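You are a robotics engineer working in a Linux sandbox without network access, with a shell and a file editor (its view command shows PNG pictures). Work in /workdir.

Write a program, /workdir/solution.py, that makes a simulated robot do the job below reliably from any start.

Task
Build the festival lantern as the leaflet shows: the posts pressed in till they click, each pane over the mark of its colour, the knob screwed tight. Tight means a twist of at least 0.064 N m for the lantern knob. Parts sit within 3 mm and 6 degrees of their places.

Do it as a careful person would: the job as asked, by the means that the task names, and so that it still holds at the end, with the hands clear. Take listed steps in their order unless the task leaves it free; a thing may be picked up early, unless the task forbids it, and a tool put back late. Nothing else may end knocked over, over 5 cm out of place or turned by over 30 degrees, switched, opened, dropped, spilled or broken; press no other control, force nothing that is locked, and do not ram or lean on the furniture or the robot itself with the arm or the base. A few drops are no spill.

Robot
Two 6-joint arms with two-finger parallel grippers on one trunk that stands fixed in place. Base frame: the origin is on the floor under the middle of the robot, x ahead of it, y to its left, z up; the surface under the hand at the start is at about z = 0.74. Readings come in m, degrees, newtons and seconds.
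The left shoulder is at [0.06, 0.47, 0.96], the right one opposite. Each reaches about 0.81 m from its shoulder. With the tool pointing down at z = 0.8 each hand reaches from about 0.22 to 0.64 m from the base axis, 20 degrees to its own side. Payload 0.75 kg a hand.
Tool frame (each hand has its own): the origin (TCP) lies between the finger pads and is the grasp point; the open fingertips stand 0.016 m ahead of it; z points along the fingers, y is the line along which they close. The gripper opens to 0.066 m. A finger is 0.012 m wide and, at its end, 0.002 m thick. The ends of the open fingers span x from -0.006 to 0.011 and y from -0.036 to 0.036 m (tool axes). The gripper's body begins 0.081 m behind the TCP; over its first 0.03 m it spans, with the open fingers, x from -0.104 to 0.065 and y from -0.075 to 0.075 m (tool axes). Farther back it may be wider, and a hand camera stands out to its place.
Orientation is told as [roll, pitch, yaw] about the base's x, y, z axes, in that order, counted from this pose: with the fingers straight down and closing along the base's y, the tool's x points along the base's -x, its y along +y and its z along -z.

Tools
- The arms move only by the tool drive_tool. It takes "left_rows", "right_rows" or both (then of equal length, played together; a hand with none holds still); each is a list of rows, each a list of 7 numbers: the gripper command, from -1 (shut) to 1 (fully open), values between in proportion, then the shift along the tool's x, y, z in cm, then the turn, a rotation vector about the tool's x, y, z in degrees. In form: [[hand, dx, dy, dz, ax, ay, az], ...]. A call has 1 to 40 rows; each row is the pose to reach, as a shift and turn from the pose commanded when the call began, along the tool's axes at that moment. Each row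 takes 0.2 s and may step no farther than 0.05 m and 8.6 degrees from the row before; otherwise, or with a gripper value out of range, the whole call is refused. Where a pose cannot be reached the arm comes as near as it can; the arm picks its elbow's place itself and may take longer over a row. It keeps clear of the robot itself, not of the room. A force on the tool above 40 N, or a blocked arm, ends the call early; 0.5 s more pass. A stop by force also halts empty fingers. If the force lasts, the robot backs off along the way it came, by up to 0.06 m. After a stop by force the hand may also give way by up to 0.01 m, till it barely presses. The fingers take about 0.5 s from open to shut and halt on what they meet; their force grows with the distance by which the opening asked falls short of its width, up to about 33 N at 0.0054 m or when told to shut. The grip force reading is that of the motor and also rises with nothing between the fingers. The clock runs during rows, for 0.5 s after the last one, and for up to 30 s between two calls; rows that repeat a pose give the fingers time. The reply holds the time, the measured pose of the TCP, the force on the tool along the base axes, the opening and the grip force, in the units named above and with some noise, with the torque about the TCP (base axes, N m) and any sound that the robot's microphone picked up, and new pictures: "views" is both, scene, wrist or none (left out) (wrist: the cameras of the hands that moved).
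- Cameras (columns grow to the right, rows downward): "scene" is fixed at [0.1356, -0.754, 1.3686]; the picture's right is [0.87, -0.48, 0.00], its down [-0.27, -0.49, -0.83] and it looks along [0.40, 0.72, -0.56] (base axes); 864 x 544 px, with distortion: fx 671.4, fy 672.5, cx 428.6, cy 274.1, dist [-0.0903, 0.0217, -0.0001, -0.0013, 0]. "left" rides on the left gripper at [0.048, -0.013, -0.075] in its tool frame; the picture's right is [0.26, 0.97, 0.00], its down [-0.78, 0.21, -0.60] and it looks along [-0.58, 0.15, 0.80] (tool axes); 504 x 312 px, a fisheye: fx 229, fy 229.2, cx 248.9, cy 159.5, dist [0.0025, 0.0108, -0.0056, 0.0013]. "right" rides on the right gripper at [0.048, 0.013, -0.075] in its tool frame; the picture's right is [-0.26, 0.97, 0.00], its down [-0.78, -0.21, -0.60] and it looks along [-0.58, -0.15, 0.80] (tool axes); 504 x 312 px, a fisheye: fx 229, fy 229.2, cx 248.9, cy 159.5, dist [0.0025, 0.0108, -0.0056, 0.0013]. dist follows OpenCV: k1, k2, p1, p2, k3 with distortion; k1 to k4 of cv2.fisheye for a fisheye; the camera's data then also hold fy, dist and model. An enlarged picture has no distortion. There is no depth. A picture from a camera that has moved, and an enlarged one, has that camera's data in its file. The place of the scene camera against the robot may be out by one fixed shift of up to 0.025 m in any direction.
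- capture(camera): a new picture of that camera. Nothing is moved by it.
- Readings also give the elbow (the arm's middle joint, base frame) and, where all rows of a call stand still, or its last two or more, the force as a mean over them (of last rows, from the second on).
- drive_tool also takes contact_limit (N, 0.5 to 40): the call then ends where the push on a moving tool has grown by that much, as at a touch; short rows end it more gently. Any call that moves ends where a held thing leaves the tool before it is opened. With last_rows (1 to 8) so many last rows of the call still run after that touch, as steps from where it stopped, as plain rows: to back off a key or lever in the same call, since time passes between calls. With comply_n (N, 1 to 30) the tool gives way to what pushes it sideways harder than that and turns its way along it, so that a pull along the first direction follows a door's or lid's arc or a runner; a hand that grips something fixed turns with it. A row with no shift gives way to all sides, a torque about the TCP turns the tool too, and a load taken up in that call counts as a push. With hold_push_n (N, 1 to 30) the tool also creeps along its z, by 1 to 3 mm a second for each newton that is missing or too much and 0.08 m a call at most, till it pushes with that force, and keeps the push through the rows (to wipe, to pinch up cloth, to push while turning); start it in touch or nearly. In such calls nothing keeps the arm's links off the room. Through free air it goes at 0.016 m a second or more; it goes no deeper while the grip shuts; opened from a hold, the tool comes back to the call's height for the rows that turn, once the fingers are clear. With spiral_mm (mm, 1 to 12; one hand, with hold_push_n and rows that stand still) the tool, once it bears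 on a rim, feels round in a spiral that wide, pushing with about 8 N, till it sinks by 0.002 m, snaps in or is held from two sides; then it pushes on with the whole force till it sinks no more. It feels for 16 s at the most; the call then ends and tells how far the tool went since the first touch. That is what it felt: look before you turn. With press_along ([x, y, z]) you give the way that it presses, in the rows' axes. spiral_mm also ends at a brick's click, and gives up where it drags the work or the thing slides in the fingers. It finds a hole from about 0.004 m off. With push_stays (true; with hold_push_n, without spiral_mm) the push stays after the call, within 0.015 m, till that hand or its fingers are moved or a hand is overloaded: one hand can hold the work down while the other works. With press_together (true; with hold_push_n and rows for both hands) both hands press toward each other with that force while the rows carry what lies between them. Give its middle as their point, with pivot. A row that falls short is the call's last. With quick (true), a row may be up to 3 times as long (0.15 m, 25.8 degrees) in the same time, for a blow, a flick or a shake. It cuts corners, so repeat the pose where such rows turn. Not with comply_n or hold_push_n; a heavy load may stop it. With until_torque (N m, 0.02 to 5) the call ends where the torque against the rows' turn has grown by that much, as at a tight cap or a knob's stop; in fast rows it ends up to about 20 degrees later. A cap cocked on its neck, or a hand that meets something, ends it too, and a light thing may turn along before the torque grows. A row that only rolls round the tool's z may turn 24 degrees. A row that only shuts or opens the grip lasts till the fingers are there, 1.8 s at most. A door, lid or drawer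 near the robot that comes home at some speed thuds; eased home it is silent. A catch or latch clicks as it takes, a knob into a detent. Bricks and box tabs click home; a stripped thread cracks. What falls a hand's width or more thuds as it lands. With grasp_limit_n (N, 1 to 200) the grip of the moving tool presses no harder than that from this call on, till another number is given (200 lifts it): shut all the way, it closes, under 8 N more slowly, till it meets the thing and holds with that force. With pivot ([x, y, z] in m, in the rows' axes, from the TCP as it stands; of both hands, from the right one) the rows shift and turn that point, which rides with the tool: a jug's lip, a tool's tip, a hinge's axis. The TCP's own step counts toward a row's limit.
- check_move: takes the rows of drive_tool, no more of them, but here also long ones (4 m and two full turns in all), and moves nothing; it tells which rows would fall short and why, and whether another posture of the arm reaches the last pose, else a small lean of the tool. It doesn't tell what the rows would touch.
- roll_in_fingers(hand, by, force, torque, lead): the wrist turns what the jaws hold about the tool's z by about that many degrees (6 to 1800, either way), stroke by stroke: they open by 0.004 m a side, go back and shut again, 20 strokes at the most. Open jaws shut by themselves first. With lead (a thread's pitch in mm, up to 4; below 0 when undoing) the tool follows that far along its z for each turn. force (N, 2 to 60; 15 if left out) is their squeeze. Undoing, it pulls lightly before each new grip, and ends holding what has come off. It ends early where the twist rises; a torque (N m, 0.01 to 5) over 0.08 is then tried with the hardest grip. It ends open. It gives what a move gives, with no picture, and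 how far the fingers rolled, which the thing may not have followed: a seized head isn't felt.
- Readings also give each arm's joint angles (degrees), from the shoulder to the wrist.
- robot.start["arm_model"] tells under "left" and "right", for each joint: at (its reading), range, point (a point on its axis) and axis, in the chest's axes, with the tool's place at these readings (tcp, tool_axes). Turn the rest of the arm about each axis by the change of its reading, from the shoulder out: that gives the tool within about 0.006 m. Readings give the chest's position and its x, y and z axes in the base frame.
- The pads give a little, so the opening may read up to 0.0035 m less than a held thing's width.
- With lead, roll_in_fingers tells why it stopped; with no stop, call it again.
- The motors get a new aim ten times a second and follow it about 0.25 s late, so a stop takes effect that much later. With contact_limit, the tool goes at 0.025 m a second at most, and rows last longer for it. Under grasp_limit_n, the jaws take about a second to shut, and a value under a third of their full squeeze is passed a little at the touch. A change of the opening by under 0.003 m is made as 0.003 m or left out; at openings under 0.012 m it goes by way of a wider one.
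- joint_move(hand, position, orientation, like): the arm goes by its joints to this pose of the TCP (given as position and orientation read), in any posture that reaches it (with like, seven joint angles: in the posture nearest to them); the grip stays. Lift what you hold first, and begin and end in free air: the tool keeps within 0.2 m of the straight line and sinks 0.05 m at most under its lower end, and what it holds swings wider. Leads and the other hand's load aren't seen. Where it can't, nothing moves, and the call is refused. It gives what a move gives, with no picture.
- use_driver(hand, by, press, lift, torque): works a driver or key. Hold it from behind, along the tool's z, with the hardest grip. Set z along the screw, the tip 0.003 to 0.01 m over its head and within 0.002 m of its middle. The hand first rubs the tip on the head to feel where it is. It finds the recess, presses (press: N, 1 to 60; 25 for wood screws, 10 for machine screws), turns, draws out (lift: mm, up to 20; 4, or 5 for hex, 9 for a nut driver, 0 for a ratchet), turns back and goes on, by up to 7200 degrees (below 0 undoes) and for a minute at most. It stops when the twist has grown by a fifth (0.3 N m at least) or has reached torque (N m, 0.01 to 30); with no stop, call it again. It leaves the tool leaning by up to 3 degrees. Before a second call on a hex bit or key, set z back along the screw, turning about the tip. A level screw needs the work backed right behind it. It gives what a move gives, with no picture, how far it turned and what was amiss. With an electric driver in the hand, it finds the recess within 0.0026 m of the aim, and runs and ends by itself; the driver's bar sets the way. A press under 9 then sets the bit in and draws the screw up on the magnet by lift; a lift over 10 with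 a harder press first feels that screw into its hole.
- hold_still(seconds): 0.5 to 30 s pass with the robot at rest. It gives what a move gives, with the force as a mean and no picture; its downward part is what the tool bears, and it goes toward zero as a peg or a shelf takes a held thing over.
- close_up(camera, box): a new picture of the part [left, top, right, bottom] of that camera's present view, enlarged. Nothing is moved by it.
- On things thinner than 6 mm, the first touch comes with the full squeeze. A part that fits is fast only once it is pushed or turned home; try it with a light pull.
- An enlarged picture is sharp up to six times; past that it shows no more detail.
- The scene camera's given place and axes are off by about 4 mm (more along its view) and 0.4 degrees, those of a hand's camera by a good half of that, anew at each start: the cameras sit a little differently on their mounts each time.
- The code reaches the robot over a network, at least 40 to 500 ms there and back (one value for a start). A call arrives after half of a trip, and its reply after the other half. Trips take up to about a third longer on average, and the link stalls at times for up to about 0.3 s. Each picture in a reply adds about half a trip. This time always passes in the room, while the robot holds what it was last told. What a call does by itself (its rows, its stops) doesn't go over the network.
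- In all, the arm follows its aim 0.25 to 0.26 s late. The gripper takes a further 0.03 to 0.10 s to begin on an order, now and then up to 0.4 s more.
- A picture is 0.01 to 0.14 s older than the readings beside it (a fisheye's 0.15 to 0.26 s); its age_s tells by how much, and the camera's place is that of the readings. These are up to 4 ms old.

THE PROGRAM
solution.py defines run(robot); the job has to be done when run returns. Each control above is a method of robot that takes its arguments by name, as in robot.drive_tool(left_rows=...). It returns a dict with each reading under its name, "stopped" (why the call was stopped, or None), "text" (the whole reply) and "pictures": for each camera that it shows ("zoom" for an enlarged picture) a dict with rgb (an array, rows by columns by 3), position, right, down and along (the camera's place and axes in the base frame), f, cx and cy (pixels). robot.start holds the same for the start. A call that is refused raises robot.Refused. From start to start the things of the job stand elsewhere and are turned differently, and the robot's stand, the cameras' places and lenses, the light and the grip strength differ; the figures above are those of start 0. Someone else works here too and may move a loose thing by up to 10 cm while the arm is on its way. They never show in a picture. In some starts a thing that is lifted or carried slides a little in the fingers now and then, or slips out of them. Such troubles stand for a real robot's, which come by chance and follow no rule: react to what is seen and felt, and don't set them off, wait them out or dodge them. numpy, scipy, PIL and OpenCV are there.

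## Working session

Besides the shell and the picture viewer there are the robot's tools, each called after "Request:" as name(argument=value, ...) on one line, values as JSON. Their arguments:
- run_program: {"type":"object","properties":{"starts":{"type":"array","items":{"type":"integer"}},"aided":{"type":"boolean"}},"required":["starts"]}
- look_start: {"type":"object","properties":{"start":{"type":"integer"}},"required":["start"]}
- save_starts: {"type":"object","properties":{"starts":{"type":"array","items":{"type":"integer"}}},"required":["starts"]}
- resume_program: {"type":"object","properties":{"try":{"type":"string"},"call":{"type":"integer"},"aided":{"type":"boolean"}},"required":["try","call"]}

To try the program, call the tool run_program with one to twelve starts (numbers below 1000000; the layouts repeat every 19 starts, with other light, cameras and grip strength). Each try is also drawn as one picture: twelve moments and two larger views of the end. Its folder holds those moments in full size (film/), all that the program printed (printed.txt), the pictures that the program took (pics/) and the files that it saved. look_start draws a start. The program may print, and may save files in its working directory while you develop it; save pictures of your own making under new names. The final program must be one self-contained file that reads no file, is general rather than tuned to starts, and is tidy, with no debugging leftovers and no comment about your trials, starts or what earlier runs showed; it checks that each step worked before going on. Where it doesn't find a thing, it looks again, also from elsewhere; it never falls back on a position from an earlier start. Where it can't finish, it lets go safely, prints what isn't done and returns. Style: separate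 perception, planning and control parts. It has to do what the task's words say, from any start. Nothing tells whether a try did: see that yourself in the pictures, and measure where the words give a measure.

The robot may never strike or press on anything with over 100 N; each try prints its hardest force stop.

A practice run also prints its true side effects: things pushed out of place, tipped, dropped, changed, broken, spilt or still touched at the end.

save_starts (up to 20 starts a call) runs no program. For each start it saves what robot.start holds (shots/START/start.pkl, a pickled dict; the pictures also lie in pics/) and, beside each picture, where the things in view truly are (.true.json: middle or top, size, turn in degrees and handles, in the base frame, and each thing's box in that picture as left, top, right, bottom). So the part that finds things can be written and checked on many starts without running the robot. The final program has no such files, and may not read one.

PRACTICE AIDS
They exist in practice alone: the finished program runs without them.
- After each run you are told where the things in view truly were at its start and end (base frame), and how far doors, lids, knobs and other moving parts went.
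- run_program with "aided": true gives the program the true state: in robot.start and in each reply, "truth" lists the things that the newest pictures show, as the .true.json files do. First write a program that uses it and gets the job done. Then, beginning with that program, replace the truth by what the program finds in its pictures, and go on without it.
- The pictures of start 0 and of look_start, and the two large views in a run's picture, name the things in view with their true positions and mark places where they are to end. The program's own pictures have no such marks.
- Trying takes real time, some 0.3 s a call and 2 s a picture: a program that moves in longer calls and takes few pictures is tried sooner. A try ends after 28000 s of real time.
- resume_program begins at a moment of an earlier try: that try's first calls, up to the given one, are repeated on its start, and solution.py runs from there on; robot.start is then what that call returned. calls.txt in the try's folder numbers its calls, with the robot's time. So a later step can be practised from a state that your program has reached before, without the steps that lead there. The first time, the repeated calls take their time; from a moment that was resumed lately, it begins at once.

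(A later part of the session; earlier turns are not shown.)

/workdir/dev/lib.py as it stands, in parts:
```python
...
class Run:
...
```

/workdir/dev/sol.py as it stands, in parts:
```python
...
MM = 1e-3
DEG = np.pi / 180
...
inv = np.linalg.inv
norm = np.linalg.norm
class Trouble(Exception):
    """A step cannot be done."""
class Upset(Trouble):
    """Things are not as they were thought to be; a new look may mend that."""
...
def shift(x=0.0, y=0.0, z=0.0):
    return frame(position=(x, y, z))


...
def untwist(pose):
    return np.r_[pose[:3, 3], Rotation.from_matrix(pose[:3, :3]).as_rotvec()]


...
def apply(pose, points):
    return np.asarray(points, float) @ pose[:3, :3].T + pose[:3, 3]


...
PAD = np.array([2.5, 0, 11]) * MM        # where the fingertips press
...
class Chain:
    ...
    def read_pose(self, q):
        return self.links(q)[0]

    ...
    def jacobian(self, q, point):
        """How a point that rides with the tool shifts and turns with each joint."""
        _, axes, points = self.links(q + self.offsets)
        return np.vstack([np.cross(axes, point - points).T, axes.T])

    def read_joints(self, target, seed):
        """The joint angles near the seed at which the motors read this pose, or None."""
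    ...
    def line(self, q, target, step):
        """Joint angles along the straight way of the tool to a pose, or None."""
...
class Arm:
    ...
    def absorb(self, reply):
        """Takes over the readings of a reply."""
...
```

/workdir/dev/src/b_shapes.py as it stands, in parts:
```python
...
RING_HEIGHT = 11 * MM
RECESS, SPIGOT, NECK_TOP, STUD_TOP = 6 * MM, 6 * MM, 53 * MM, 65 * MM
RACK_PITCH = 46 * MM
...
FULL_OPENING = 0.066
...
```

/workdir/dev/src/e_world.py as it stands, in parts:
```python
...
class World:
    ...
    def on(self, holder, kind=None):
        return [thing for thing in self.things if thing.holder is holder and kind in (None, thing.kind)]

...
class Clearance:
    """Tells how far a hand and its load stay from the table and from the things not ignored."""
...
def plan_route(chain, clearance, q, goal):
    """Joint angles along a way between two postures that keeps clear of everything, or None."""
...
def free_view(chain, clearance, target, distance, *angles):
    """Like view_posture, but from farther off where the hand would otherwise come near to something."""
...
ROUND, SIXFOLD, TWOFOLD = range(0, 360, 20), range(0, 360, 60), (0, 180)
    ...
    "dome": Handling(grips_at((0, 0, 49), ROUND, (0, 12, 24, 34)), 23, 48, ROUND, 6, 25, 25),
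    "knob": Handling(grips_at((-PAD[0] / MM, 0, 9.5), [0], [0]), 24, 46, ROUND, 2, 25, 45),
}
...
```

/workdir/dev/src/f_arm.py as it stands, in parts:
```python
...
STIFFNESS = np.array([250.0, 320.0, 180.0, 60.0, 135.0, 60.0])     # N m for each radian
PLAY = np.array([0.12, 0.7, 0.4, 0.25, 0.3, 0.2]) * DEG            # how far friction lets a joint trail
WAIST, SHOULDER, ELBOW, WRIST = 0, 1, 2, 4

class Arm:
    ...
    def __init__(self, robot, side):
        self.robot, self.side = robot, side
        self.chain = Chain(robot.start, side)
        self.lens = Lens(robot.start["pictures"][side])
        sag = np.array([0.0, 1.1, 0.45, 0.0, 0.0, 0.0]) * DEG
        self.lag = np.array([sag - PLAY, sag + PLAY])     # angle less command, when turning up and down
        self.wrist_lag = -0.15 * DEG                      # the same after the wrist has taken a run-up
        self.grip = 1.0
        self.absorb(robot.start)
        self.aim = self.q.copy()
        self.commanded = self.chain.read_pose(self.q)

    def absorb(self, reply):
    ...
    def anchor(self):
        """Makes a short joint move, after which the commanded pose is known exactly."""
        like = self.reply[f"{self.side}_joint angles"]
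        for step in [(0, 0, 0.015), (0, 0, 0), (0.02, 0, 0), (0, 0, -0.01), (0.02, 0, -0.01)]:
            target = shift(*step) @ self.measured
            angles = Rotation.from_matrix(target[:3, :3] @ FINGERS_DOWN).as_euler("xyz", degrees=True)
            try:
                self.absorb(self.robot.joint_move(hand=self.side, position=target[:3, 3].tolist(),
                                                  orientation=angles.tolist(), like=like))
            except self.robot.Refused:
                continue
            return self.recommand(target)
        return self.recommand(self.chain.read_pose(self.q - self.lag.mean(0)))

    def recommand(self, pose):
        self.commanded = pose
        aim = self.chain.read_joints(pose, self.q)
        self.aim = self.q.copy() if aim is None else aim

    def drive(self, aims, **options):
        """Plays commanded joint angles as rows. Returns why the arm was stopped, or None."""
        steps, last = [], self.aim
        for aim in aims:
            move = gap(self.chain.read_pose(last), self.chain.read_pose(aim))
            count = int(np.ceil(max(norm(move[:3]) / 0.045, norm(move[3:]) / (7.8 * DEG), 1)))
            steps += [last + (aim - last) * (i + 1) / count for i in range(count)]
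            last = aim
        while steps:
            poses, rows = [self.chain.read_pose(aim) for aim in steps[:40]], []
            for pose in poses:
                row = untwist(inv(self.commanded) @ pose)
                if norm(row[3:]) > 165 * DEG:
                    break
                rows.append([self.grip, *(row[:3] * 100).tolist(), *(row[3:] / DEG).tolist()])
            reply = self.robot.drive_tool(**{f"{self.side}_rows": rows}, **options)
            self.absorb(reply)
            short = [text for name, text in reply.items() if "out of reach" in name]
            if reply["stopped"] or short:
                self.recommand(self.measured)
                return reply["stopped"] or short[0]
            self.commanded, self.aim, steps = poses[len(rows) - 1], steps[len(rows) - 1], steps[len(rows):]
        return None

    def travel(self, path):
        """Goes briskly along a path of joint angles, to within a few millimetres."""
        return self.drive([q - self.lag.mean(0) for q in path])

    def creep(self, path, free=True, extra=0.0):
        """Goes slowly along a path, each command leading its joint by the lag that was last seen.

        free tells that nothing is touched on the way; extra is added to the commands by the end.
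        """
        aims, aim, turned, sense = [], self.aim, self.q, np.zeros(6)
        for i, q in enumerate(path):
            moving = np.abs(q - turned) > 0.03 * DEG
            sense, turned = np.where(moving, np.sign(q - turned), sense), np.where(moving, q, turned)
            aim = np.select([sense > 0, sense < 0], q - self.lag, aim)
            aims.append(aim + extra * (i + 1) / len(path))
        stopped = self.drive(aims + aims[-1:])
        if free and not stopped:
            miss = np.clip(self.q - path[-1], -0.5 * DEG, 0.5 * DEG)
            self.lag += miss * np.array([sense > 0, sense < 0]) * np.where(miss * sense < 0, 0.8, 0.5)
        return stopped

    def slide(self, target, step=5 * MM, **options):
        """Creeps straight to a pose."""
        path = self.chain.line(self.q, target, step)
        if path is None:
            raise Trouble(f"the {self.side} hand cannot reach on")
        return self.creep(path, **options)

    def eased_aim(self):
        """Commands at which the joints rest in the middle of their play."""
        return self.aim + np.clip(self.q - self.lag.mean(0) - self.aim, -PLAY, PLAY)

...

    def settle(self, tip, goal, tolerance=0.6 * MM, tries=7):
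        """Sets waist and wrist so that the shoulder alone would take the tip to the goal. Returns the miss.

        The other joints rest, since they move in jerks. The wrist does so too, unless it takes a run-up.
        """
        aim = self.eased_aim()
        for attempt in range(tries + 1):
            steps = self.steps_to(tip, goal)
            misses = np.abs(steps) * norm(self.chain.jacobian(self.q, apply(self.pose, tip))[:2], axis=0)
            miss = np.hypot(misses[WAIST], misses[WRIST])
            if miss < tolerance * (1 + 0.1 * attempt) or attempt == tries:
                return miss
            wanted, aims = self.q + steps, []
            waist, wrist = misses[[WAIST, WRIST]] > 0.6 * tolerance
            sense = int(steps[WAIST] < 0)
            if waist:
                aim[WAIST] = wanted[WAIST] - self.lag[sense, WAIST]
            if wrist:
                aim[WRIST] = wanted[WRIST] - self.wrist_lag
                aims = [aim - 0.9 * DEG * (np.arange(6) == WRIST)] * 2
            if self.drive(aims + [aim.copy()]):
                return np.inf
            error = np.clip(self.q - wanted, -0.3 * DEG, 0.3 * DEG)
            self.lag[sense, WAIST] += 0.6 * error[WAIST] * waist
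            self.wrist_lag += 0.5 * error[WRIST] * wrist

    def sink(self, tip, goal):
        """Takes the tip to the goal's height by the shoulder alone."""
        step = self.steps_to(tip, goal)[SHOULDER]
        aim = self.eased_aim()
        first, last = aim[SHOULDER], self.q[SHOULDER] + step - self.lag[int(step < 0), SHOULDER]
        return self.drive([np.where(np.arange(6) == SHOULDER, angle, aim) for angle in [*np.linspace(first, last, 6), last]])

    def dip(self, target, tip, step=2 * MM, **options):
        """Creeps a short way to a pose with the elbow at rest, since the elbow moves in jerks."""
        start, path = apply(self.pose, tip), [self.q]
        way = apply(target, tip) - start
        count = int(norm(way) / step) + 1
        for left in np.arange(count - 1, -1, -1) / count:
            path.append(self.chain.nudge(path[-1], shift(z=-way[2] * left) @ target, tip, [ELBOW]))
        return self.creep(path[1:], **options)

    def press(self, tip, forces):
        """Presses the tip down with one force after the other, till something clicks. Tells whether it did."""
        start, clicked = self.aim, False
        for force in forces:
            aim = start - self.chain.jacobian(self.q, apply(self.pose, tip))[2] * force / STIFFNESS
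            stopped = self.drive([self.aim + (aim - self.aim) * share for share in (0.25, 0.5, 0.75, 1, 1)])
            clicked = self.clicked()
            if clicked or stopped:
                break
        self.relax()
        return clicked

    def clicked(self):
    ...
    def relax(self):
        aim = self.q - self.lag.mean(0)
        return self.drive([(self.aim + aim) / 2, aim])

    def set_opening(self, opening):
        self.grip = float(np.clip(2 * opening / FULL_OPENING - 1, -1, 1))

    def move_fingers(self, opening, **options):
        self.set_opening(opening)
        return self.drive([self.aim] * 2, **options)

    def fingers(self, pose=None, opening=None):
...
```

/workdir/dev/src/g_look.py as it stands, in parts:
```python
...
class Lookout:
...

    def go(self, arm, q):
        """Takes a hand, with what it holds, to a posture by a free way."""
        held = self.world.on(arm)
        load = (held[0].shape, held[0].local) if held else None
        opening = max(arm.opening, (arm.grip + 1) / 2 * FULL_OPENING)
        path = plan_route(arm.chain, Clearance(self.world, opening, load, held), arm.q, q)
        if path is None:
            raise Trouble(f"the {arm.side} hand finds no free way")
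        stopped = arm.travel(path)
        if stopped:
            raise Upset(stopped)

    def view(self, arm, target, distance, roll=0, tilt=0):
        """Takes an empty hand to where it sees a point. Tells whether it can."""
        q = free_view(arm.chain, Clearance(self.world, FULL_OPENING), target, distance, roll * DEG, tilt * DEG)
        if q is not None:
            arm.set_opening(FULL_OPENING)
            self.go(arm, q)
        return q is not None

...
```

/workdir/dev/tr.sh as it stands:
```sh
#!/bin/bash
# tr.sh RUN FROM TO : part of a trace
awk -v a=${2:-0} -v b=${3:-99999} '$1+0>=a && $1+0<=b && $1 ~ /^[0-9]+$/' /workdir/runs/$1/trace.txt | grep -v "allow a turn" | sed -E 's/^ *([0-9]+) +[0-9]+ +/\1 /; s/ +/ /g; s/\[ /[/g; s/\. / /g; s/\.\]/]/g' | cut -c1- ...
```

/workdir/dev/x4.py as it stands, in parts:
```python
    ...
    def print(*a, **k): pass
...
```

Request:
resume_program(try="013_start1", call=504, aided=true)

```text
start 1: the program ran to its end; ended at 1116 s after 133 calls; force stops 0; side effects: none; picture: runs/017_start1/film.png
truly, at the start (base frame, m): lantern base middle [0.367, 0.059, 0.751], turned 34.0 degrees; electric candle middle [0.48, -0.152, 0.773], turned 18.0 degrees; pink lantern pane middle [0.398, 0.374, 0.796], turned -84.0 degrees; orange lantern pane middle [0.261, 0.36, 0.796], turned -84.0 degrees; teal lantern pane middle [0.444, 0.378, 0.796], turned -84.0 degrees; pink lantern pane middle [0.49, 0.383, 0.796], turned -84.0 degrees; orange lantern pane middle [0.352, 0.369, 0.796], turned -84.0 degrees; teal lantern pane middle [0.307, 0.364, 0.796], turned -84.0 degrees; lantern crown ring middle [0.312, -0.24, 0.757], turned -90.0 degrees; lantern dome middle [0.457, -0.282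, 0.777], turned 27.0 degrees; lantern post middle [0.273, 0.241, 0.81], turned -84.0 degrees; lantern post middle [0.318, 0.245, 0.81], turned -84.0 degrees; lantern post middle [0.364, 0.25, 0.81], turned -84.0 degrees; lantern post middle [0.41, 0.254, 0.81], turned -84.0 degrees; lantern post middle [0.456, 0.259, 0.81], turned -84.0 degrees; lantern post middle [0.501, 0.263, 0.81], turned -84.0 degrees
truly, at the end (base frame, m): lantern base middle [0.323, -0.017, 0.751], turned -151.0 degrees; teal lantern pane middle [0.269, -0.015, 0.814], turned -91.0 degrees; pink lantern pane middle [0.351, 0.03, 0.814], turned -31.0 degrees; orange lantern pane middle [0.298, 0.03, 0.814], turned -151.0 degrees; lantern crown ring middle [0.323, -0.018, 0.873], turned -31.0 degrees; lantern dome middle [0.323, -0.019, 0.904], turned -84.0 degrees; lantern post middle [0.27, 0.015, 0.813], turned 29.0 degrees; lantern post middle [0.324, 0.045, 0.813], turned 30.0 degrees; lantern post middle [0.269, -0.047, 0.813], turned 29.0 degrees; lantern post middle [0.378, 0.013, 0.813], turned 28.0 degrees; lantern post middle [0.322, -0.079, 0.813], turned 29.0 degrees; lantern post middle [0.376, -0.049, 0.813], turned 88.0 degrees; lantern knob middle [0.323, -0.019, 0.938], turned -140.0 degrees; blue post tray middle [0.381, 0.326, 0.753], turned -84.0 degrees; teal t-shirt middle [0.611, -0.502, 0.772], its own corners (two of the hem, then the upper outer ends) [[0.615, -0.581, 0.741], [0.607, -0.509, 0.741], [0.709, -0.453, 0.741], [0.534, -0.557, 0.741]], the middle of its top edge [0.633, -0.418, 0.745], 20% lying open; blue roof tray middle [0.365, -0.24, 0.746], turned -90.0 degrees
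left to do 0 []
real 1355 s pics 5 cpu 7
```

```bash
cd /workdir && W=230 dev/tr.sh 017_start1 520 740 | grep -v "move_fingers\|roll aim -165" | sed 's/{.stopped.: .stopped in row \([0-9]*\).*torque grew.*/STOP \1/'
```

```text
520 settle miss 0.69 calls 2 wl -0.63 q [60 38 52 -3 91 -11]
521 sink [0.5 -0.3 2.4] F [-1.2 -1.3 0.2]
523 press False calls 2
523 knob [323.5 -13.1 930.5] dome [324 -10.5 870.6] [-168 168]
524 pushed 8 0.1 [323.3 -13.8 951.5] [0.2, -0.6, 6.4]
525 roll aim 165.0 q 164.59 Tz -0.002 F [3.4, 6.1, 4.7] tcp [322.7 -12.5 951.2] op 23.0 [(0.873, -30.0), (0.904, 55.0), (0.944, -176.0)]
530 pushed 8 0.1 [322.9 -12.4 951 ] [0.1, 1.2, 5.4]
531 roll aim 165.0 q 164.55 Tz -0.017 F [2.2, 0.5, 3.9] tcp [322 -12.6 949.9] op 23.0 [(0.873, -30.0), (0.904, 53.0), (0.943, -145.0)]
536 pushed 8 0.1 [322.5 -12.4 950.5] [0.2, 0.4, 6.5]
537 roll aim 165.0 q 164.55 Tz -0.042 F [2.0, 2.4, 3.8] tcp [322.2 -12.6 949.3] op 23.4 [(0.873, -30.0), (0.904, 51.0), (0.942, -114.0)]
542 pushed 8 0.1 [322.9 -12.6 952.1] [1.3, 1.7, 7.4]
543 roll aim 165.0 q 164.33 Tz -0.050 F [0.6, 1.8, 2.7] tcp [322 -13.2 950.7] op 23.8 [(0.873, -30.0), (0.904, 50.0), (0.941, -82.0)]
548 pushed 8 0.1 [322 -13.4 950.4] [0.5, 2.3, 7.8]
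549 roll aim 165.0 q 164.34 Tz -0.021 F [1.4, 1.9, 3.4] tcp [321.9 -13.8 949.7] op 23.8 [(0.873, -30.0), (0.904, 49.0), (0.941, -52.0)]
554 pushed 8 0.1 [321.8 -14.2 949.9] [-0.9, -1.2, 3.3]
555 roll aim 165.0 q 164.35 Tz -0.022 F [-1.0, -3.2, 1.1] tcp [321.9 -14.7 948.2] op 23.8 [(0.873, -30.0), (0.904, 49.0), (0.939, -25.0)]
560 pushed 8 0.1 [322.1 -13.8 948.5] [0.4, 1.7, 7.6]
561 roll aim 165.0 q 163.78 Tz -0.056 F [0.6, 0.5, 3.4] tcp [321.7 -14.4 947.1] op 23.0 [(0.873, -30.0), (0.904, 48.0), (0.938, 4.0)]
566 pushed 8 0.1 [322.1 -14.4 947.1] [-0.3, -2.9, 3.3]
567 ! drive_tool STOP 4
567 roll aim 165.0 q -128.35 Tz 0.088 F [2.0, 2.9, 2.2] tcp [321.9 -13.4 947.1] op 23.0 [(0.873, -30.0), (0.904, 24.0), (0.938, -32.0)]
575 pushed 8 0.07 [322.1 -13.3 946.7] [2.2, 4.0, 9.1]
576 ! drive_tool STOP 3
576 roll aim -117.2 q -164.10 Tz 0.050 F [1.6, 2.8, 2.3] tcp [322.1 -13.4 946.3] op 23.0 [(0.873, -30.0), (0.904, 24.0), (0.938, -31.0)]
581 pushed 8 0.1 [322.4 -13 946.2] [2.8, 4.7, 11.7]
582 ! drive_tool STOP 3
582 roll aim -117.2 q -163.52 Tz 0.111 F [0.9, 2.0, 3.2] tcp [322.1 -13.1 946.1] op 23.0 [(0.873, -30.0), (0.904, 24.0), (0.938, -32.0)]
587 pushed 8 0.14 [322.2 -13 946.1] [2.6, 3.8, 12.0]
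588 ! drive_tool STOP 4
588 roll aim -117.2 q -156.06 Tz 0.107 F [2.5, 3.7, 5.3] tcp [322.2 -13.4 945.9] op 23.0 [(0.873, -30.0), (0.904, 17.0), (0.938, -39.0)]
593 pushed 8 0.2 [322.3 -13.4 945.8] [3.9, 5.4, 10.8]
594 roll aim -117.2 q -119.88 Tz -0.186 F [-0.7, -1.7, 7.5] tcp [322.7 -14.3 944.8] op 23.0 [(0.873, -31.0), (0.904, -16.0), (0.938, -73.0)]
599 pushed 13 0.14 [323 -13.8 945 ] [1.4, 1.9, 14.7]
600 ! drive_tool STOP 3
600 roll aim -117.2 q -158.55 Tz 0.038 F [-0.6, 1.2, 4.1] tcp [322.9 -13.9 943.6] op 22.6 [(0.873, -30.0), (0.904, -16.0), (0.938, -72.0)]
605 pushed 13 0.2 [323.3 -13.8 943.8] [2.1, 3.9, 14.6]
606 ! drive_tool STOP 4
606 roll aim -117.2 q -155.52 Tz 0.049 F [0.0, 0.1, 5.0] tcp [323.2 -13.9 942.5] op 22.6 [(0.873, -30.0), (0.904, -16.0), (0.938, -72.0)]
611 pushed 13 0.28 [323 -14.3 942.5] [2.0, 3.9, 13.2]
612 roll aim -117.2 q -120.50 Tz -0.334 F [3.0, 1.8, 10.8] tcp [322.5 -15 939.8] op 23.0 [(0.873, -31.0), (0.904, -48.0), (0.938, -104.0)]
617 pushed 18 0.28 [322.5 -15.2 939.7] [1.7, 3.2, 14.8]
618 ! drive_tool STOP 4
618 roll aim -117.2 q -156.94 Tz 0.071 F [1.5, 2.9, 4.4] tcp [322 -15.5 938 ] op 23.0 [(0.873, -31.0), (0.904, -49.0), (0.938, -106.0)]
623 pushed 18 0.4 [322 -15.8 937.8] [3.9, 6.8, 17.6]
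624 roll aim -117.2 q -120.55 Tz -0.310 F [5.8, 8.1, 13.6] tcp [322.4 -16.2 932.9] op 23.0 [(0.873, -31.0), (0.904, -84.0), (0.938, -141.0)]
630 creep 9 miss [0.1 -0.1 -2.2 -0.3 0.3 0.5] F [0.5 -0.6 -2.9] op 49.9
631 creep 3 miss [-0.9 -0.8 0.9 0 0 0.2] F [3.5 5.7 1.4] op 49.9
632 anchored [321 -19.4 966.5] [0.1 3.2 9.8 -0.4 -1.7 2.2]
633 creep 3 miss [0.5 1.6 1.1 0.2 -0 -0.2] F [-3.2 -5.5 -1.2] op 49.9
634 creep 3 miss [0 -0.2 1.6 0.3 -0.2 -0.4] F [2.7 7.2 0.7] op 49.9
634 CKPT the knob
634 > park left
635 go [354.6 520.4 1045.3] [-8 -10 104 -2 83 1]
635 > park right
637 go [357.4 -520.2 1044.4] [-9 -10 104 -2 87 -0]
```

```bash
cd /workdir
cd dev && cat > m12.py <<'E'
from lib import *
r=Run('013_start1'); c0=99
for side,rg in (('left',range(339,349)),('right',range(489,499)),('right',range(518,527))):
    ch=r.arms[side].chain
    for c in rg:
        n,k,rep=r.log[c-c0]
        if n!='drive_tool': continue
        a=r.arms[side]; a.absorb(rep); rows=np.array(k[side+'_rows'])
        print(c,len(rows),'q',a.q/DEG,'pad',apply(a.pose,PAD)*1e3,'row',rows[-1,1:4]*10,rows[-1,4:])
    print()
E
python3 m12.py
```

```text
339 3 q [58.06 39.34 46.26 -2.27 92.96 23.91] pad [350.87  28.4  967.91] row [ 0.27 -0.06  4.63] [ 0.03 -0.07 -0.11]
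340 3 q [58.17 39.31 46.41 -2.22 92.49 23.83] pad [350.5   26.69 967.39] row [ 0.6  -3.37  5.58] [-0.04  0.47  0.29]
341 1 q [58.06 39.3  46.34 -2.07 92.67 23.72] pad [350.63  27.3  967.82] row [-1.04  2.45  0.09] [-0.02  0.   -0.28]
342 3 q [58.03 39.38 46.31 -2.21 92.19 24.  ] pad [352.39  26.21 967.22] row [-0.35  0.67  0.03] [ 0.   -0.01 -0.08]
343 3 q [58.09 39.33 46.42 -2.17 92.78 23.86] pad [350.38  27.96 967.13] row [ 1.64 -2.26 -0.1 ] [-0.05  0.16  0.29]
344 3 q [58.07 39.33 46.16 -2.11 92.92 23.85] pad [350.51  27.62 968.52] row [-0.66 -0.29 -0.  ] [ 0.08 -0.19 -0.  ]
345 3 q [57.94 39.34 46.31 -2.   92.26 23.74] pad [352.25  26.46 967.57] row [-0.9   2.57  0.1 ] [-0.04  0.05 -0.29]
346 3 q [57.94 39.32 46.29 -2.2  92.8  23.8 ] pad [351.87  28.47 967.89] row [ 0.1   0.05 -0.  ] [-0.01  0.03  0.  ]
347 7 q [57.98 40.52 46.48 -2.12 92.59 23.77] pad [351.36  27.93 955.85] row [ 1.01 -1.27 23.05] [-0.92  2.24  0.25]
348 7 q [58.02 41.92 46.48 -2.05 91.58 23.64] pad [352.73  24.72 942.68] row [-2.6  -3.74 11.14] [-0.11 -0.01  0.51]

489 7 q [60.39 37.81 55.97 -2.85 87.51  9.18] pad [323.53 -12.5  929.7 ] row [ 2.96  2.66 23.7 ] [ 0.18  0.81 -0.33]
490 3 q [60.65 37.77 56.01 -2.88 87.34  9.26] pad [321.83 -10.97 929.91] row [-1.61  1.4  -8.2 ] [-0.37 -1.15 -0.24]
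491 1 q [60.65 37.77 56.   -2.88 87.38  9.26] pad [321.73 -11.07 929.92] row [-0.32 -2.29  0.11] [0.   0.01 0.25]
492 3 q [60.49 37.78 55.98 -2.83 87.47  9.28] pad [322.74 -11.95 929.92] row [-0.27 -0.57  0.03] [-0.01 -0.05  0.07]
493 3 q [60.47 37.8  55.97 -2.92 86.93  9.29] pad [324.19 -10.42 929.83] row [-0.29  0.05 -0.  ] [-0.01 -0.08  0.  ]
494 3 q [60.78 37.82 55.96 -2.91 87.6   9.45] pad [320.41 -11.11 929.71] row [ 0.94  2.46 -0.13] [ 0.02  0.15 -0.28]
495 3 q [60.62 37.82 55.94 -2.82 87.04  9.35] pad [322.45  -9.81 929.75] row [-0.81 -2.06  0.11] [-0.02 -0.13  0.23]
496 3 q [60.48 37.77 56.03 -2.85 86.96  9.3 ] pad [323.7  -10.58 929.76] row [ 0.4  -0.88  0.04] [0.03 0.15 0.09]
497 7 q [60.5  38.53 56.05 -2.88 87.05  9.31] pad [323.2  -11.26 922.71] row [-0.26  1.11 12.32] [ 0.17  1.05 -0.01]
498 3 q [60.49 38.85 56.07 -2.85 87.04  9.3 ] pad [323.08 -11.48 919.6 ] row [-0.72  1.54  3.86] [ 0.02  0.12 -0.39]

518 12 q [ 60.4   38.1   51.12  -2.65  93.44 -10.67] pad [321.92 -15.33 952.48] row [-0.68  1.07 17.74] [ 0.24 -1.84 -0.46]
519 3 q [ 60.41  38.1   51.23  -2.78  92.48 -10.64] pad [323.82 -12.81 951.81] row [-1.49  0.09  4.28] [0.09 0.35 0.06]
520 3 q [ 60.44  38.1   51.19  -2.81  92.69 -10.63] pad [323.39 -13.26 952.09] row [-0.14  1.41 -0.07] [-0.    0.03 -0.15]
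521 3 q [ 60.56  38.1   51.05  -2.91  92.82 -10.62] pad [322.72 -12.86 952.78] row [ 0.46  0.37 -0.01] [-0.03  0.15 -0.03]
522 3 q [ 60.58  38.11  51.07  -2.91  93.41 -10.63] pad [321.46 -14.75 952.65] row [ 0.94 -1.25  0.07] [-0.04  0.2   0.15]
523 3 q [ 60.59  38.09  51.29  -2.84  92.7  -10.6 ] pad [322.08 -12.99 951.68] row [-0.53 -0.42  0.02] [ 0.03 -0.17  0.03]
524 3 q [ 60.52  38.13  51.11  -2.76  93.58 -10.6 ] pad [321.11 -15.4  952.35] row [-0.07 -0.66  0.03] [ 0.01 -0.05  0.07]
525 3 q [ 60.39  38.1   51.08  -2.73  93.   -10.7 ] pad [323.17 -13.99 952.68] row [ 0.17 -0.43  0.02] [-0.01  0.03  0.05]
526 7 q [ 60.43  38.89  51.06  -2.87  92.91 -10.67] pad [323.43 -13.84 945.54] row [-2.47  0.77 17.44] [-0.19  1.52 -0.18]
```

```bash
cd /workdir && dev/tr.sh 013_start1 125 178 | grep -v "^[0-9]* [<>]"; cat tmp/truth.txt | head -30 | cut -c1-260
```

```text
125 fit#4 base pic 125 share 0.93 n 311 [-0.1 -0 0.2 0 -0 -0 ] at [317.5 -13.2 760.9]
125 fit#5 candle pic 125 share 0.88 n 56 [-0.1 -0 -0.2 0.1 0 -0 ] at [317.4 -13.3 754.6]
125 CKPT the candle
126 go [358.7 -519.3 1043.1] [-9 -10 104 -2 87 -0]
127 go [266.1 242.2 908.2] [56 -4 127 -16 51 69]
128 fit#6 post pic 128 share 0.76 n 108 [-0.8 -0.4 0.1 -0.3 -0.1 0.1] at [266.5 242.3 757.6]
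129 creep 3 miss [-0.1 -0.8 0.2 -0.3 0 0 ] F [0.1 -0.5 1.9] op 37.8
130 creep 5 miss [0.3 0.3 1.4 -0.1 -0.2 0.3] F [0.5 -0.1 2.1] op 37.8
132 settle miss 0.95 calls 2 wl -0.22 q [56 2 131 -18 40 74]
133 sink [-0.7 -0.6 -1.1] F [-1.2 1.7 1.1]
134 move_fingers op 16.4 f 32
135 creep 7 miss [-0.1 -2.5 5.7 -0.8 -0.2 -0.1] F [0.5 -1.3 -2.1] op 16.4
136 fit#7 post pic 136 share 0.78 n 122 [1.1 0.4 2.3 0.7 -0.7 0.2] at [267.8 238.4 797.4]
137 go [370.6 -48 884.4] [60 51 45 -1 72 -4]
138 fit#8 base pic 138 share 0.94 n 218 [0.2 -1.5 0.5 -0.1 0 0.1] at [317.7 -14.7 761.4]
139 fit#9 post pic 139 share 0.78 n 122 [-0.1 -0 -0.2 0.2 0.2 -0.1] at [370.7 -48.7 794.7]
140 creep 2 miss [-1.3 0.4 -4.1 0.3 0.2 -0.1] F [0.4 -0.4 1.6] op 16.4
141 creep 1 miss [0.2 1.1 -0.5 0.2 0.1 0.2] F [0.1 -0.3 1.2] op 16.4
144 settle miss 0.46 calls 3 wl -0.37 q [60 51 46 -1 69 -4]
145 sink [-0.6 0.2 -0.9] F [0.2 -1 1.2]
146 creep 6 miss [1 -2.6 3.5 -0.9 -0.6 0 ] F [-0.3 0.1 4.6] op 16.4
146 height 2.5
147 ! drive_tool {'heard': 'snap'}
148 press True calls 2
150 move_fingers op 37.4 f 0
151 creep 9 miss [-0.4 1.6 -7.4 0.4 0 -0.1] F [-2.6 4.2 -0.6] op 37.4
152 fit#10 base pic 152 share 0.83 n 294 [0.2 -0 0 -0.1 -0.1 -0.2] at [317.9 -14.8 761.4]
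152 fit#11 post pic 152 share 0.76 n 110 [-0.6 0.8 2 0 -0.1 -0.1] at [368.9 -48.4 763.7]
152 CKPT a post
153 go [315.4 245.2 913.6] [49 0 121 -15 50 61]
154 fit#12 post pic 154 share 0.78 n 100 [-0 -0.8 -0.9 0.2 -1.2 0.5] at [312.9 247.1 756.5]
155 creep 4 miss [0 -0.4 0.3 -0.3 -0 0.1] F [0 -0.5 1.6] op 37.4
156 creep 5 miss [-0.3 -1.5 0.9 0 0.1 -0.2] F [-0.2 0.1 0.5] op 37.4
157 settle miss 0.85 calls 1 wl -0.29 q [50 6 126 -19 40 67]
158 sink [0.6 0.3 0.5] F [-1.1 0.7 0.3]
159 move_fingers op 16.4 f 33
160 creep 7 miss [0.8 -3.2 6.2 -1 -0.4 -0.2] F [1.3 -0.2 -2.7] op 16.4
161 fit#13 post pic 161 share 0.79 n 125 [-0.5 0.3 2.7 0.8 0.3 -0.5] at [314 243.1 797 ]
162 go [315.9 -78.2 889.8] [67 50 47 -3 70 3]
163 fit#14 base pic 163 share 0.78 n 312 [-0.1 -0.1 -0.5 0.1 -0 0 ] at [317.8 -14.9 761 ]
164 fit#15 post pic 164 share 0.69 n 110 [0.1 0.1 -0.2 0.2 -0 -0 ] at [315.5 -78.2 797.5]
165 creep 3 miss [-0.8 -0.1 -4.5 0.2 0.1 0.1] F [0 -1.8 0.3] op 16.4
166 creep 1 miss [-0.3 1.9 -2.7 0.4 0.2 0 ] F [1.2 -2.1 -1.4] op 16.4
168 settle miss 0.39 calls 2 wl -0.40 q [67 50 49 -3 67 3]
169 sink [-0.4 0.7 -1.3] F [-0.1 1.2 0 ]
170 creep 5 miss [0.8 -1.4 3 -0.5 -0.2 0.4] F [-2.2 5.7 3.7] op 16.4
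170 height 2.0
171 ! drive_tool {'heard': 'snap'}
172 press True calls 2
174 move_fingers op 37.4 f 0
175 creep 9 miss [-0.3 0.6 0.3 -0 -0 -0.3] F [0.9 -1.3 -0.8] op 37.4
176 fit#16 base pic 176 share 0.76 n 402 [-0 -1.2 0.5 -0.1 0 0.7] at [317.8 -16.1 761.5]
176 fit#17 post pic 176 share 0.76 n 103 [-0 0.3 0.4 -0 -0.1 1.5] at [314.5 -77.8 762.1]
176 CKPT a post
177 go [365.1 250.9 912.4] [37 10 108 -3 60 43]
178 fit#18 post pic 178 share 0.80 n 83 [-0.3 -1.2 1 -0.3 0.1 0.5] at [358.3 252.1 758.2]
== 0 [ 0.1356 -0.754   1.3686] [0.4039, 0.3953, 0.9877] [0.2855, -0.0383, 1.069] [-0.0001, -0.0, 0.96] [1.0, -0.0002, 0.0]
   posts 6 [0.373, 0.253, 0.81] [0.603, 0.246, 0.81] [-92.0, -92.0, -92.0, -92.0, -92.0, -92.0] [0.017, 0.019, 0.129]
   panes otoptp [0.376, 0.373, 0.796] [0.606, 0.366, 0.796] -92.0 [0.051, 0.003, 0.104]
   electric candle [0.555, -0.152, 0.773] [0.038, 0.038, 0.058] -90.0 [0.744, 0.802] {}
   lantern base [0.466, 0.046, 0.751] [0.176, 0.152, 0.022] -140.0 [0.74, 0.762] {}
   lantern crown ring [0.412, -0.24, 0.757] [0.16, 0.139, 0.011] -90.0 [0.752, 0.763] {}
   lantern dome [0.556, -0.291, 0.776] [0.092, 0.092, 0.065] 67.0 [0.744, 0.809] {}
== 1 [-0.1514  1.3727  1.7486] [0.3134, 0.3448, 1.0856] [0.3517, -0.0106, 0.9541] [-0.0002, 0.0003, 0.96] [1.0, -0.0002, 0.0]
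   posts 6 [0.273, 0.241, 0.81] [0.501, 0.263, 0.81] [-84.0, -84.0, -84.0, -84.0, -84.0, -84.0] [0.017, 0.019, 0.129]
   panes otoptp [0.261, 0.36, 0.796] [0.49, 0.383, 0.796] -84.0 [0.051, 0.003, 0.104]
   electric candle [0.48, -0.152, 0.773] [0.038, 0.038, 0.058] 18.0 [0.744, 0.802] {}
   lantern base [0.367, 0.059, 0.751] [0.176, 0.152, 0.022] 34.0 [0.74, 0.762] {}
   lantern crown ring [0.312, -0.24, 0.757] [0.16, 0.139, 0.011] -90.0 [0.752, 0.763] {}
   lantern dome [0.457, -0.282, 0.777] [0.092, 0.092, 0.065] 27.0 [0.743, 0.811] {}
== 2 [-0.4633 -0.676   2.2664] [0.3791, 0.2934, 0.9821] [0.3386, -0.0976, 0.9902] [0.0001, 0.0001, 0.96] [1.0, -0.0002, 0.0]
   posts 6 [0.274, 0.147, 0.81] [0.503, 0.168, 0.81] [-85.0, -85.0, -85.0, -85.0, -85.0, -85.0] [0.017, 0.019, 0.129]
   panes otoptp [0.263, 0.266, 0.796] [0.492, 0.288, 0.796] -85.0 [0.051, 0.003, 0.104]
   electric candle [0.586, -0.356, 0.769] [0.038, 0.038, 0.058] -114.0 [0.74, 0.798] {}
   lantern base [0.372, -0.033, 0.751] [0.176, 0.152, 0.022] -175.0 [0.74, 0.762] {}
   lantern crown ring [0.312, -0.34, 0.757] [0.16, 0.139, 0.011] -90.0 [0.752, 0.763] {}
   lantern dome [0.448, -0.34, 0.776] [0.092, 0.092, 0.065] -90.0 [0.744, 0.809] {}
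== 3 [ 0.0454 -0.2171  1.772 ] [0.3472, 0.2735, 0.9953] [0.351, -0.0302, 0.9548] [-0.0001, -0.0, 0.9598] [1.0, -0.0002, 0.0]
   posts 6 [0.313, 0.22, 0.81] [0.543, 0.206, 0.81] [-94.0, -94.0, -94.0, -94.0, -94.0, -94.0] [0.017, 0.019, 0.129]
   panes otoptp [0.321, 0.34, 0.796] [0.55, 0.325, 0.796] -94.0 [0.051, 0.003, 0.104]
   electric candle [0.669, -0.266, 0.769] [0.038, 0.038, 0.058] 64.0 [0.74, 0.798] {}
   lantern base [0.363, 0.005, 0.751] [0.176, 0.152, 0.022] 29.0 [0.74, 0.762] {}
   lantern crown ring [0.362, -0.29, 0.757] [0.16, 0.139, 0.011] -90.0 [0.752, 0.763] {}
   lantern dome [0.498, -0.29, 0.776] [0.092, 0.092, 0.065] -90.0 [0.744, 0.809] {}
== 4 [-0.2408 -0.7555  1.8291] [0.3075, 0.4234, 1.0871] [0.3516, 0.0205, 0.9541] [0.0, -0.0001, 0.9602] [1.0, 0.0, 0.0]
   posts 6 [0.217, 0.27, 0.81] [0.447, 0.252, 0.81] [-94.0, -94.0, -94.0, -94.0, -94.0, -94.0] [0.017, 0.019, 0.129]
```

```bash
cd /workdir/dev && python3 - <<'E'
import re
def sub(path, pairs):
    s=open(path).read()
    for a,b in pairs:
        assert s.count(a)==1,(path,s.count(a),a)
        s=s.replace(a,b)
    open(path,'w').write(s)
sub('src/f_arm.py',[
("WAIST, SHOULDER, ELBOW, WRIST = 0, 1, 2, 4","WAIST, SHOULDER, ELBOW, WRIST, ROLL = 0, 1, 2, 4, 5\nROLL_END = 165 * DEG"),
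("""        self.grip = 1.0
        self.absorb(robot.start)
        self.aim = self.q.copy()
        self.commanded = self.chain.read_pose(self.q)
""","""        self.grip = 1.0
        self.absorb(robot.start)
        self.cast_off()
"""),
("""            return self.recommand(target)
        return self.recommand(self.chain.read_pose(self.q - self.lag.mean(0)))

    def recommand(self, pose):
        self.commanded = pose
        aim = self.chain.read_joints(pose, self.q)
        self.aim = self.q.copy() if aim is None else aim

    def drive(self, aims, **options):
        \"\"\"Plays commanded joint angles as rows. Returns why the arm was stopped, or None.\"\"\"
""","""            aim = self.chain.read_joints(target, self.q)
            if aim is not None:
                self.aim, self.anchored = aim, True
                return
        self.cast_off()

    def cast_off(self):
        \"\"\"Guesses the commands, at the start and after a stop.\"\"\"
        self.aim, self.anchored = self.q - self.lag.mean(0), False

    def play(self, rows, aim, **options):
        \"\"\"Sends rows that end at these commanded joint angles. Returns why the arm was stopped, or None.\"\"\"
        reply = self.robot.drive_tool(**{f"{self.side}_rows": [[self.grip, *map(float, row)] for row in rows]}, **options)
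        self.absorb(reply)
        self.aim = aim
        stopped = reply["stopped"] or next((text for name, text in reply.items() if "out of reach" in name), None)
        if stopped:
            self.cast_off()
        return stopped

    def drive(self, aims):
        \"\"\"Goes through commanded joint angles, one row for each or more.\"\"\"
"""),
("""            poses, rows = [self.chain.read_pose(aim) for aim in steps[:40]], []
            for pose in poses:
                row = untwist(inv(self.commanded) @ pose)
                if norm(row[3:]) > 165 * DEG:
                    break
                rows.append([self.grip, *(row[:3] * 100).tolist(), *(row[3:] / DEG).tolist()])
            reply = self.robot.drive_tool(**{f"{self.side}_rows": rows}, **options)
            self.absorb(reply)
            short = [text for name, text in reply.items() if "out of reach" in name]
            if reply["stopped"] or short:
                self.recommand(self.measured)
                return reply["stopped"] or short[0]
            self.commanded, self.aim, steps = poses[len(rows) - 1], steps[len(rows) - 1], steps[len(rows):]
        return None
""","""            origin = inv(self.chain.read_pose(self.aim))
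            moves = (untwist(origin @ self.chain.read_pose(aim)) for aim in steps[:40])
            rows = [np.r_[move[:3] * 100, move[3:] / DEG]
                    for move in itertools.takewhile(lambda move: norm(move[3:]) < 165 * DEG, moves)]
            stopped = self.play(rows, steps[len(rows) - 1])
            if stopped:
                raise Upset(stopped)
            steps = steps[len(rows):]

    def roll(self, angle, step, **options):
        \"\"\"Turns the last joint alone to an angle. Returns why the arm was stopped, or None.\"\"\"
        turns = np.linspace(0, angle - self.aim[ROLL], int(abs(angle - self.aim[ROLL]) / step) + 2)[1:]
        return self.play([(0, 0, 0, 0, 0, part / DEG) for part in turns], np.r_[self.aim[:ROLL], angle], **options)
"""),
("        return self.drive([q - self.lag.mean(0) for q in path])","        self.drive([q - self.lag.mean(0) for q in path])"),
("def creep(self, path, free=True, extra=0.0):","def creep(self, path, free=True):"),
("free tells that nothing is touched on the way; extra is added to the commands by the end.","free tells that nothing is touched on the way, so that the lag can be learnt from it."),
("        for i, q in enumerate(path):\n            moving","        for q in path:\n            moving"),
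("aims.append(aim + extra * (i + 1) / len(path))","aims.append(aim)"),
("""        stopped = self.drive(aims + aims[-1:])
        if free and not stopped:""","""        self.drive(aims + aims[-1:])
        if free and self.anchored:"""),
("""0.8, 0.5)
        return stopped
""","""0.8, 0.5)
"""),
("        return self.creep(path, **options)","        self.creep(path, **options)"),
("tolerance=0.6 * MM, tries=7","tolerance=0.6 * MM, tries=10"),
("(1 + 0.1 * attempt)","(1 + 0.08 * attempt)"),
("""            if self.drive(aims + [aim.copy()]):
                return np.inf
""","""            self.drive(aims + [aim.copy()])
"""),
("+= 0.6 * error[WAIST]","+= 0.45 * error[WAIST]"),
("+= 0.5 * error[WRIST]","+= 0.35 * error[WRIST]"),
("        return self.drive([np.where(np.arange(6) == SHOULDER","        self.drive([np.where(np.arange(6) == SHOULDER"),
("        return self.creep(path[1:], **options)","        self.creep(path[1:], **options)"),
("""    def press(self, tip, forces):
        \"\"\"Presses the tip down with one force after the other, till something clicks. Tells whether it did.\"\"\"
        start, clicked = self.aim, False
        for force in forces:
            aim = start - self.chain.jacobian(self.q, apply(self.pose, tip))[2] * force / STIFFNESS
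            stopped = self.drive([self.aim + (aim - self.aim) * share for share in (0.25, 0.5, 0.75, 1, 1)])
            clicked = self.clicked()
            if clicked or stopped:
                break
        self.relax()
        return clicked
""","""    def bear_down(self, tip, force, start):
        \"\"\"Adds to the commands at the start what makes the tip push straight down with a force.\"\"\"
        aim = start - self.chain.jacobian(self.q, apply(self.pose, tip))[2] * force / STIFFNESS
        self.drive([self.aim + (aim - self.aim) * share for share in (0.25, 0.5, 0.75, 1, 1)])

    def press(self, tip, forces):
        \"\"\"Presses the tip down with one force after the other, till something clicks. Tells whether it did.\"\"\"
        start, clicked = self.aim, False
        for force in forces:
            self.bear_down(tip, force, start)
            clicked = self.clicked()
            if clicked:
                break
        self.relax()
        return clicked

    def screw(self, force, torque, step):
        \"\"\"Bears down and rolls on as far as the wrist can. Tells whether the twist reached the torque.\"\"\"
        self.bear_down(np.zeros(3), force, self.eased_aim())
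        stopped = self.roll(min(ROLL_END, self.aim[ROLL] + 39 * step), step, until_torque=torque)
        if stopped and "torque" not in stopped:
            raise Upset(stopped)
        self.relax()
        return bool(stopped)
"""),
("        return self.drive([(self.aim + aim) / 2, aim])","        self.drive([(self.aim + aim) / 2, aim])"),
("""    def move_fingers(self, opening, **options):
        self.set_opening(opening)
        return self.drive([self.aim] * 2, **options)
""","""    def move_fingers(self, opening):
        self.set_opening(opening)
        self.drive([self.aim] * 2)

    def grips(self, width):
        \"\"\"Whether the fingers are shut on something of about this width.\"\"\"
        return self.grip < -0.99 and max(width - 5 * MM, 0.25 * width) < self.opening < width + 5 * MM
"""),
])
sub('src/g_look.py',[
('''    def go(self, arm, q):
        """Takes a hand, with what it holds, to a posture by a free way."""
        held = self.world.on(arm)
        load = (held[0].shape, held[0].local) if held else None
        opening = max(arm.opening, (arm.grip + 1) / 2 * FULL_OPENING)
        path = plan_route(arm.chain, Clearance(self.world, opening, load, held), arm.q, q)
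        if path is None:
            raise Trouble(f"the {arm.side} hand finds no free way")
        stopped = arm.travel(path)
        if stopped:
            raise Upset(stopped)
''','''    def clearance(self, arm):
        held = self.world.on(arm)
        load = (held[0].shape, held[0].local) if held else None
        return Clearance(self.world, max(arm.opening, (arm.grip + 1) / 2 * FULL_OPENING), load, held)

    def withdraw(self, arm, least=0.0):
        """Lifts a hand straight up till it is clear of everything, or as far as it can."""
        clearance, target = self.clearance(arm), None
        for height in np.arange(0.01, 0.17, 0.01):
            if arm.chain.line(arm.q, shift(z=height) @ arm.pose, 0.02) is None:
                break
            target = shift(z=height) @ arm.pose
            if height >= least and clearance(target) > 0.015:
                break
        if target is not None:
            arm.slide(target, 8 * MM, free=False)

    def go(self, arm, q):
        """Takes a hand, with what it holds, to a posture by a free way."""
        if not arm.anchored:
            arm.anchor()
        path = None if q is None else plan_route(arm.chain, self.clearance(arm), arm.q, q)
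        if path is None:
            raise Upset(f"the {arm.side} hand finds no free way")
        arm.travel(path)
'''),
('''        """Takes an empty hand to where it sees a point. Tells whether it can."""
        q = free_view(arm.chain, Clearance(self.world, FULL_OPENING), target, distance, roll * DEG, tilt * DEG)
        if q is not None:
            arm.set_opening(FULL_OPENING)
            self.go(arm, q)
''','''        """Takes a hand to where it sees a point. Tells whether it can."""
        if not self.world.on(arm):
            arm.set_opening(FULL_OPENING)
        q = free_view(arm.chain, self.clearance(arm), target, distance, roll * DEG, tilt * DEG)
        if q is not None:
            self.go(arm, q)
'''),
])
sub('src/b_shapes.py',[("RECESS, SPIGOT, NECK_TOP, STUD_TOP = 6 * MM, 6 * MM, 53 * MM, 65 * MM","RECESS, SPIGOT, NECK_TOP, THREAD_TOP = 7 * MM, 6 * MM, 53 * MM, 60 * MM")])
sub('src/e_world.py',[("24, 46, ROUND, 2, 25, 45)","24, 46, ROUND, 5, 25, 42)")])
E
grep -n "fit#.*candle" ../runs/013_start1/trace.txt; grep -n "candle" -A3 ../runs/013_start1/trace.txt | grep -n "height\|press"; dev_t=1; ./tr.sh 013_start1 99 125 | grep -v "^[0-9]* [<>]"
```

```text
6: 101   205     fit#0 candle pic 101 share 0.88 n 79 [ 1.9 -0.3  0.8 -0.1  0.   0. ] at [ 480.4 -147.2  744.4]
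14: 108   216    fit#1 candle pic 108 share 0.82 n 62 [-0.2 -0.4 -0.  -0.1 -0.1  0.1] at [ 480.5 -148.1  770.1]
17: 111   219    fit#3 candle pic 111 share 0.88 n 66 [ 0.   0.  -0.   0.1 -0.  -0. ] at [319.1 -10.3 793.1]
32: 125   239    fit#5 candle pic 125 share 0.88 n 56 [-0.1 -0.  -0.2  0.1  0.  -0. ] at [317.4 -13.3 754.6]
100 go [477 -146.2 838.5] [38 35 85 -1 48 -4]
101 fit#0 candle pic 101 share 0.88 n 79 [1.9 -0.3 0.8 -0.1 0 0 ] at [480.4 -147.2 744.4]
102 creep 3 miss [-0.9 0.5 -0.1 0 -0.1 -0.2] F [-3.4 -2.1 1.1] op 62.0
103 creep 4 miss [0.3 -1.3 -2 -0.1 0.2 0.1] F [0.7 0.3 2 ] op 62.0
104 settle miss 0.07 calls 1 wl -0.16 q [37 39 85 -1 42 -4]
105 sink [0.1 0.3 0.6] F [-2.2 -0.4 1.3]
106 move_fingers op 36.3 f 32
107 creep 6 miss [0.8 -0.5 0.6 -0.1 -0.1 -0.2] F [-0.4 -0.6 -3.1] op 36.3
108 fit#1 candle pic 108 share 0.82 n 62 [-0.2 -0.4 -0 -0.1 -0.1 0.1] at [480.5 -148.1 770.1]
109 go [319.1 -10.6 835.8] [60 34 86 0 47 -9]
110 fit#2 base pic 110 share 0.98 n 190 [0.4 0.1 0.1 -0 -0 -0 ] at [317.7 -13.2 760.7]
111 fit#3 candle pic 111 share 0.88 n 66 [0 0 -0 0.1 -0 -0 ] at [319.1 -10.3 793.1]
112 creep 3 miss [0.4 -1.8 -2.5 -0.4 -0.3 0.4] F [0.3 -0.2 1.6] op 36.3
113 creep 5 miss [-0.2 -0.8 -0.2 -0.2 0.1 -0 ] F [0.4 0 1.2] op 36.3
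117 settle miss 0.07 calls 4 wl -0.27 q [60 36 87 1 44 -10]
118 sink [-0.7 0.1 1 ] F [-0.2 -1.1 1.3]
119 creep 3 miss [0 0.1 1 0 -0.1 0.2] F [-1.2 -3.2 3.2] op 36.3
121 press False calls 2
121 height -0.0
123 move_fingers op 62.4 f 0
124 creep 8 miss [0 0.3 2.3 0 0.1 -0 ] F [0.4 0.5 -2.7] op 62.4
125 fit#4 base pic 125 share 0.93 n 311 [-0.1 -0 0.2 0 -0 -0 ] at [317.5 -13.2 760.9]
125 fit#5 candle pic 125 share 0.88 n 56 [-0.1 -0 -0.2 0.1 0 -0 ] at [317.4 -13.3 754.6]
125 CKPT the candle
```

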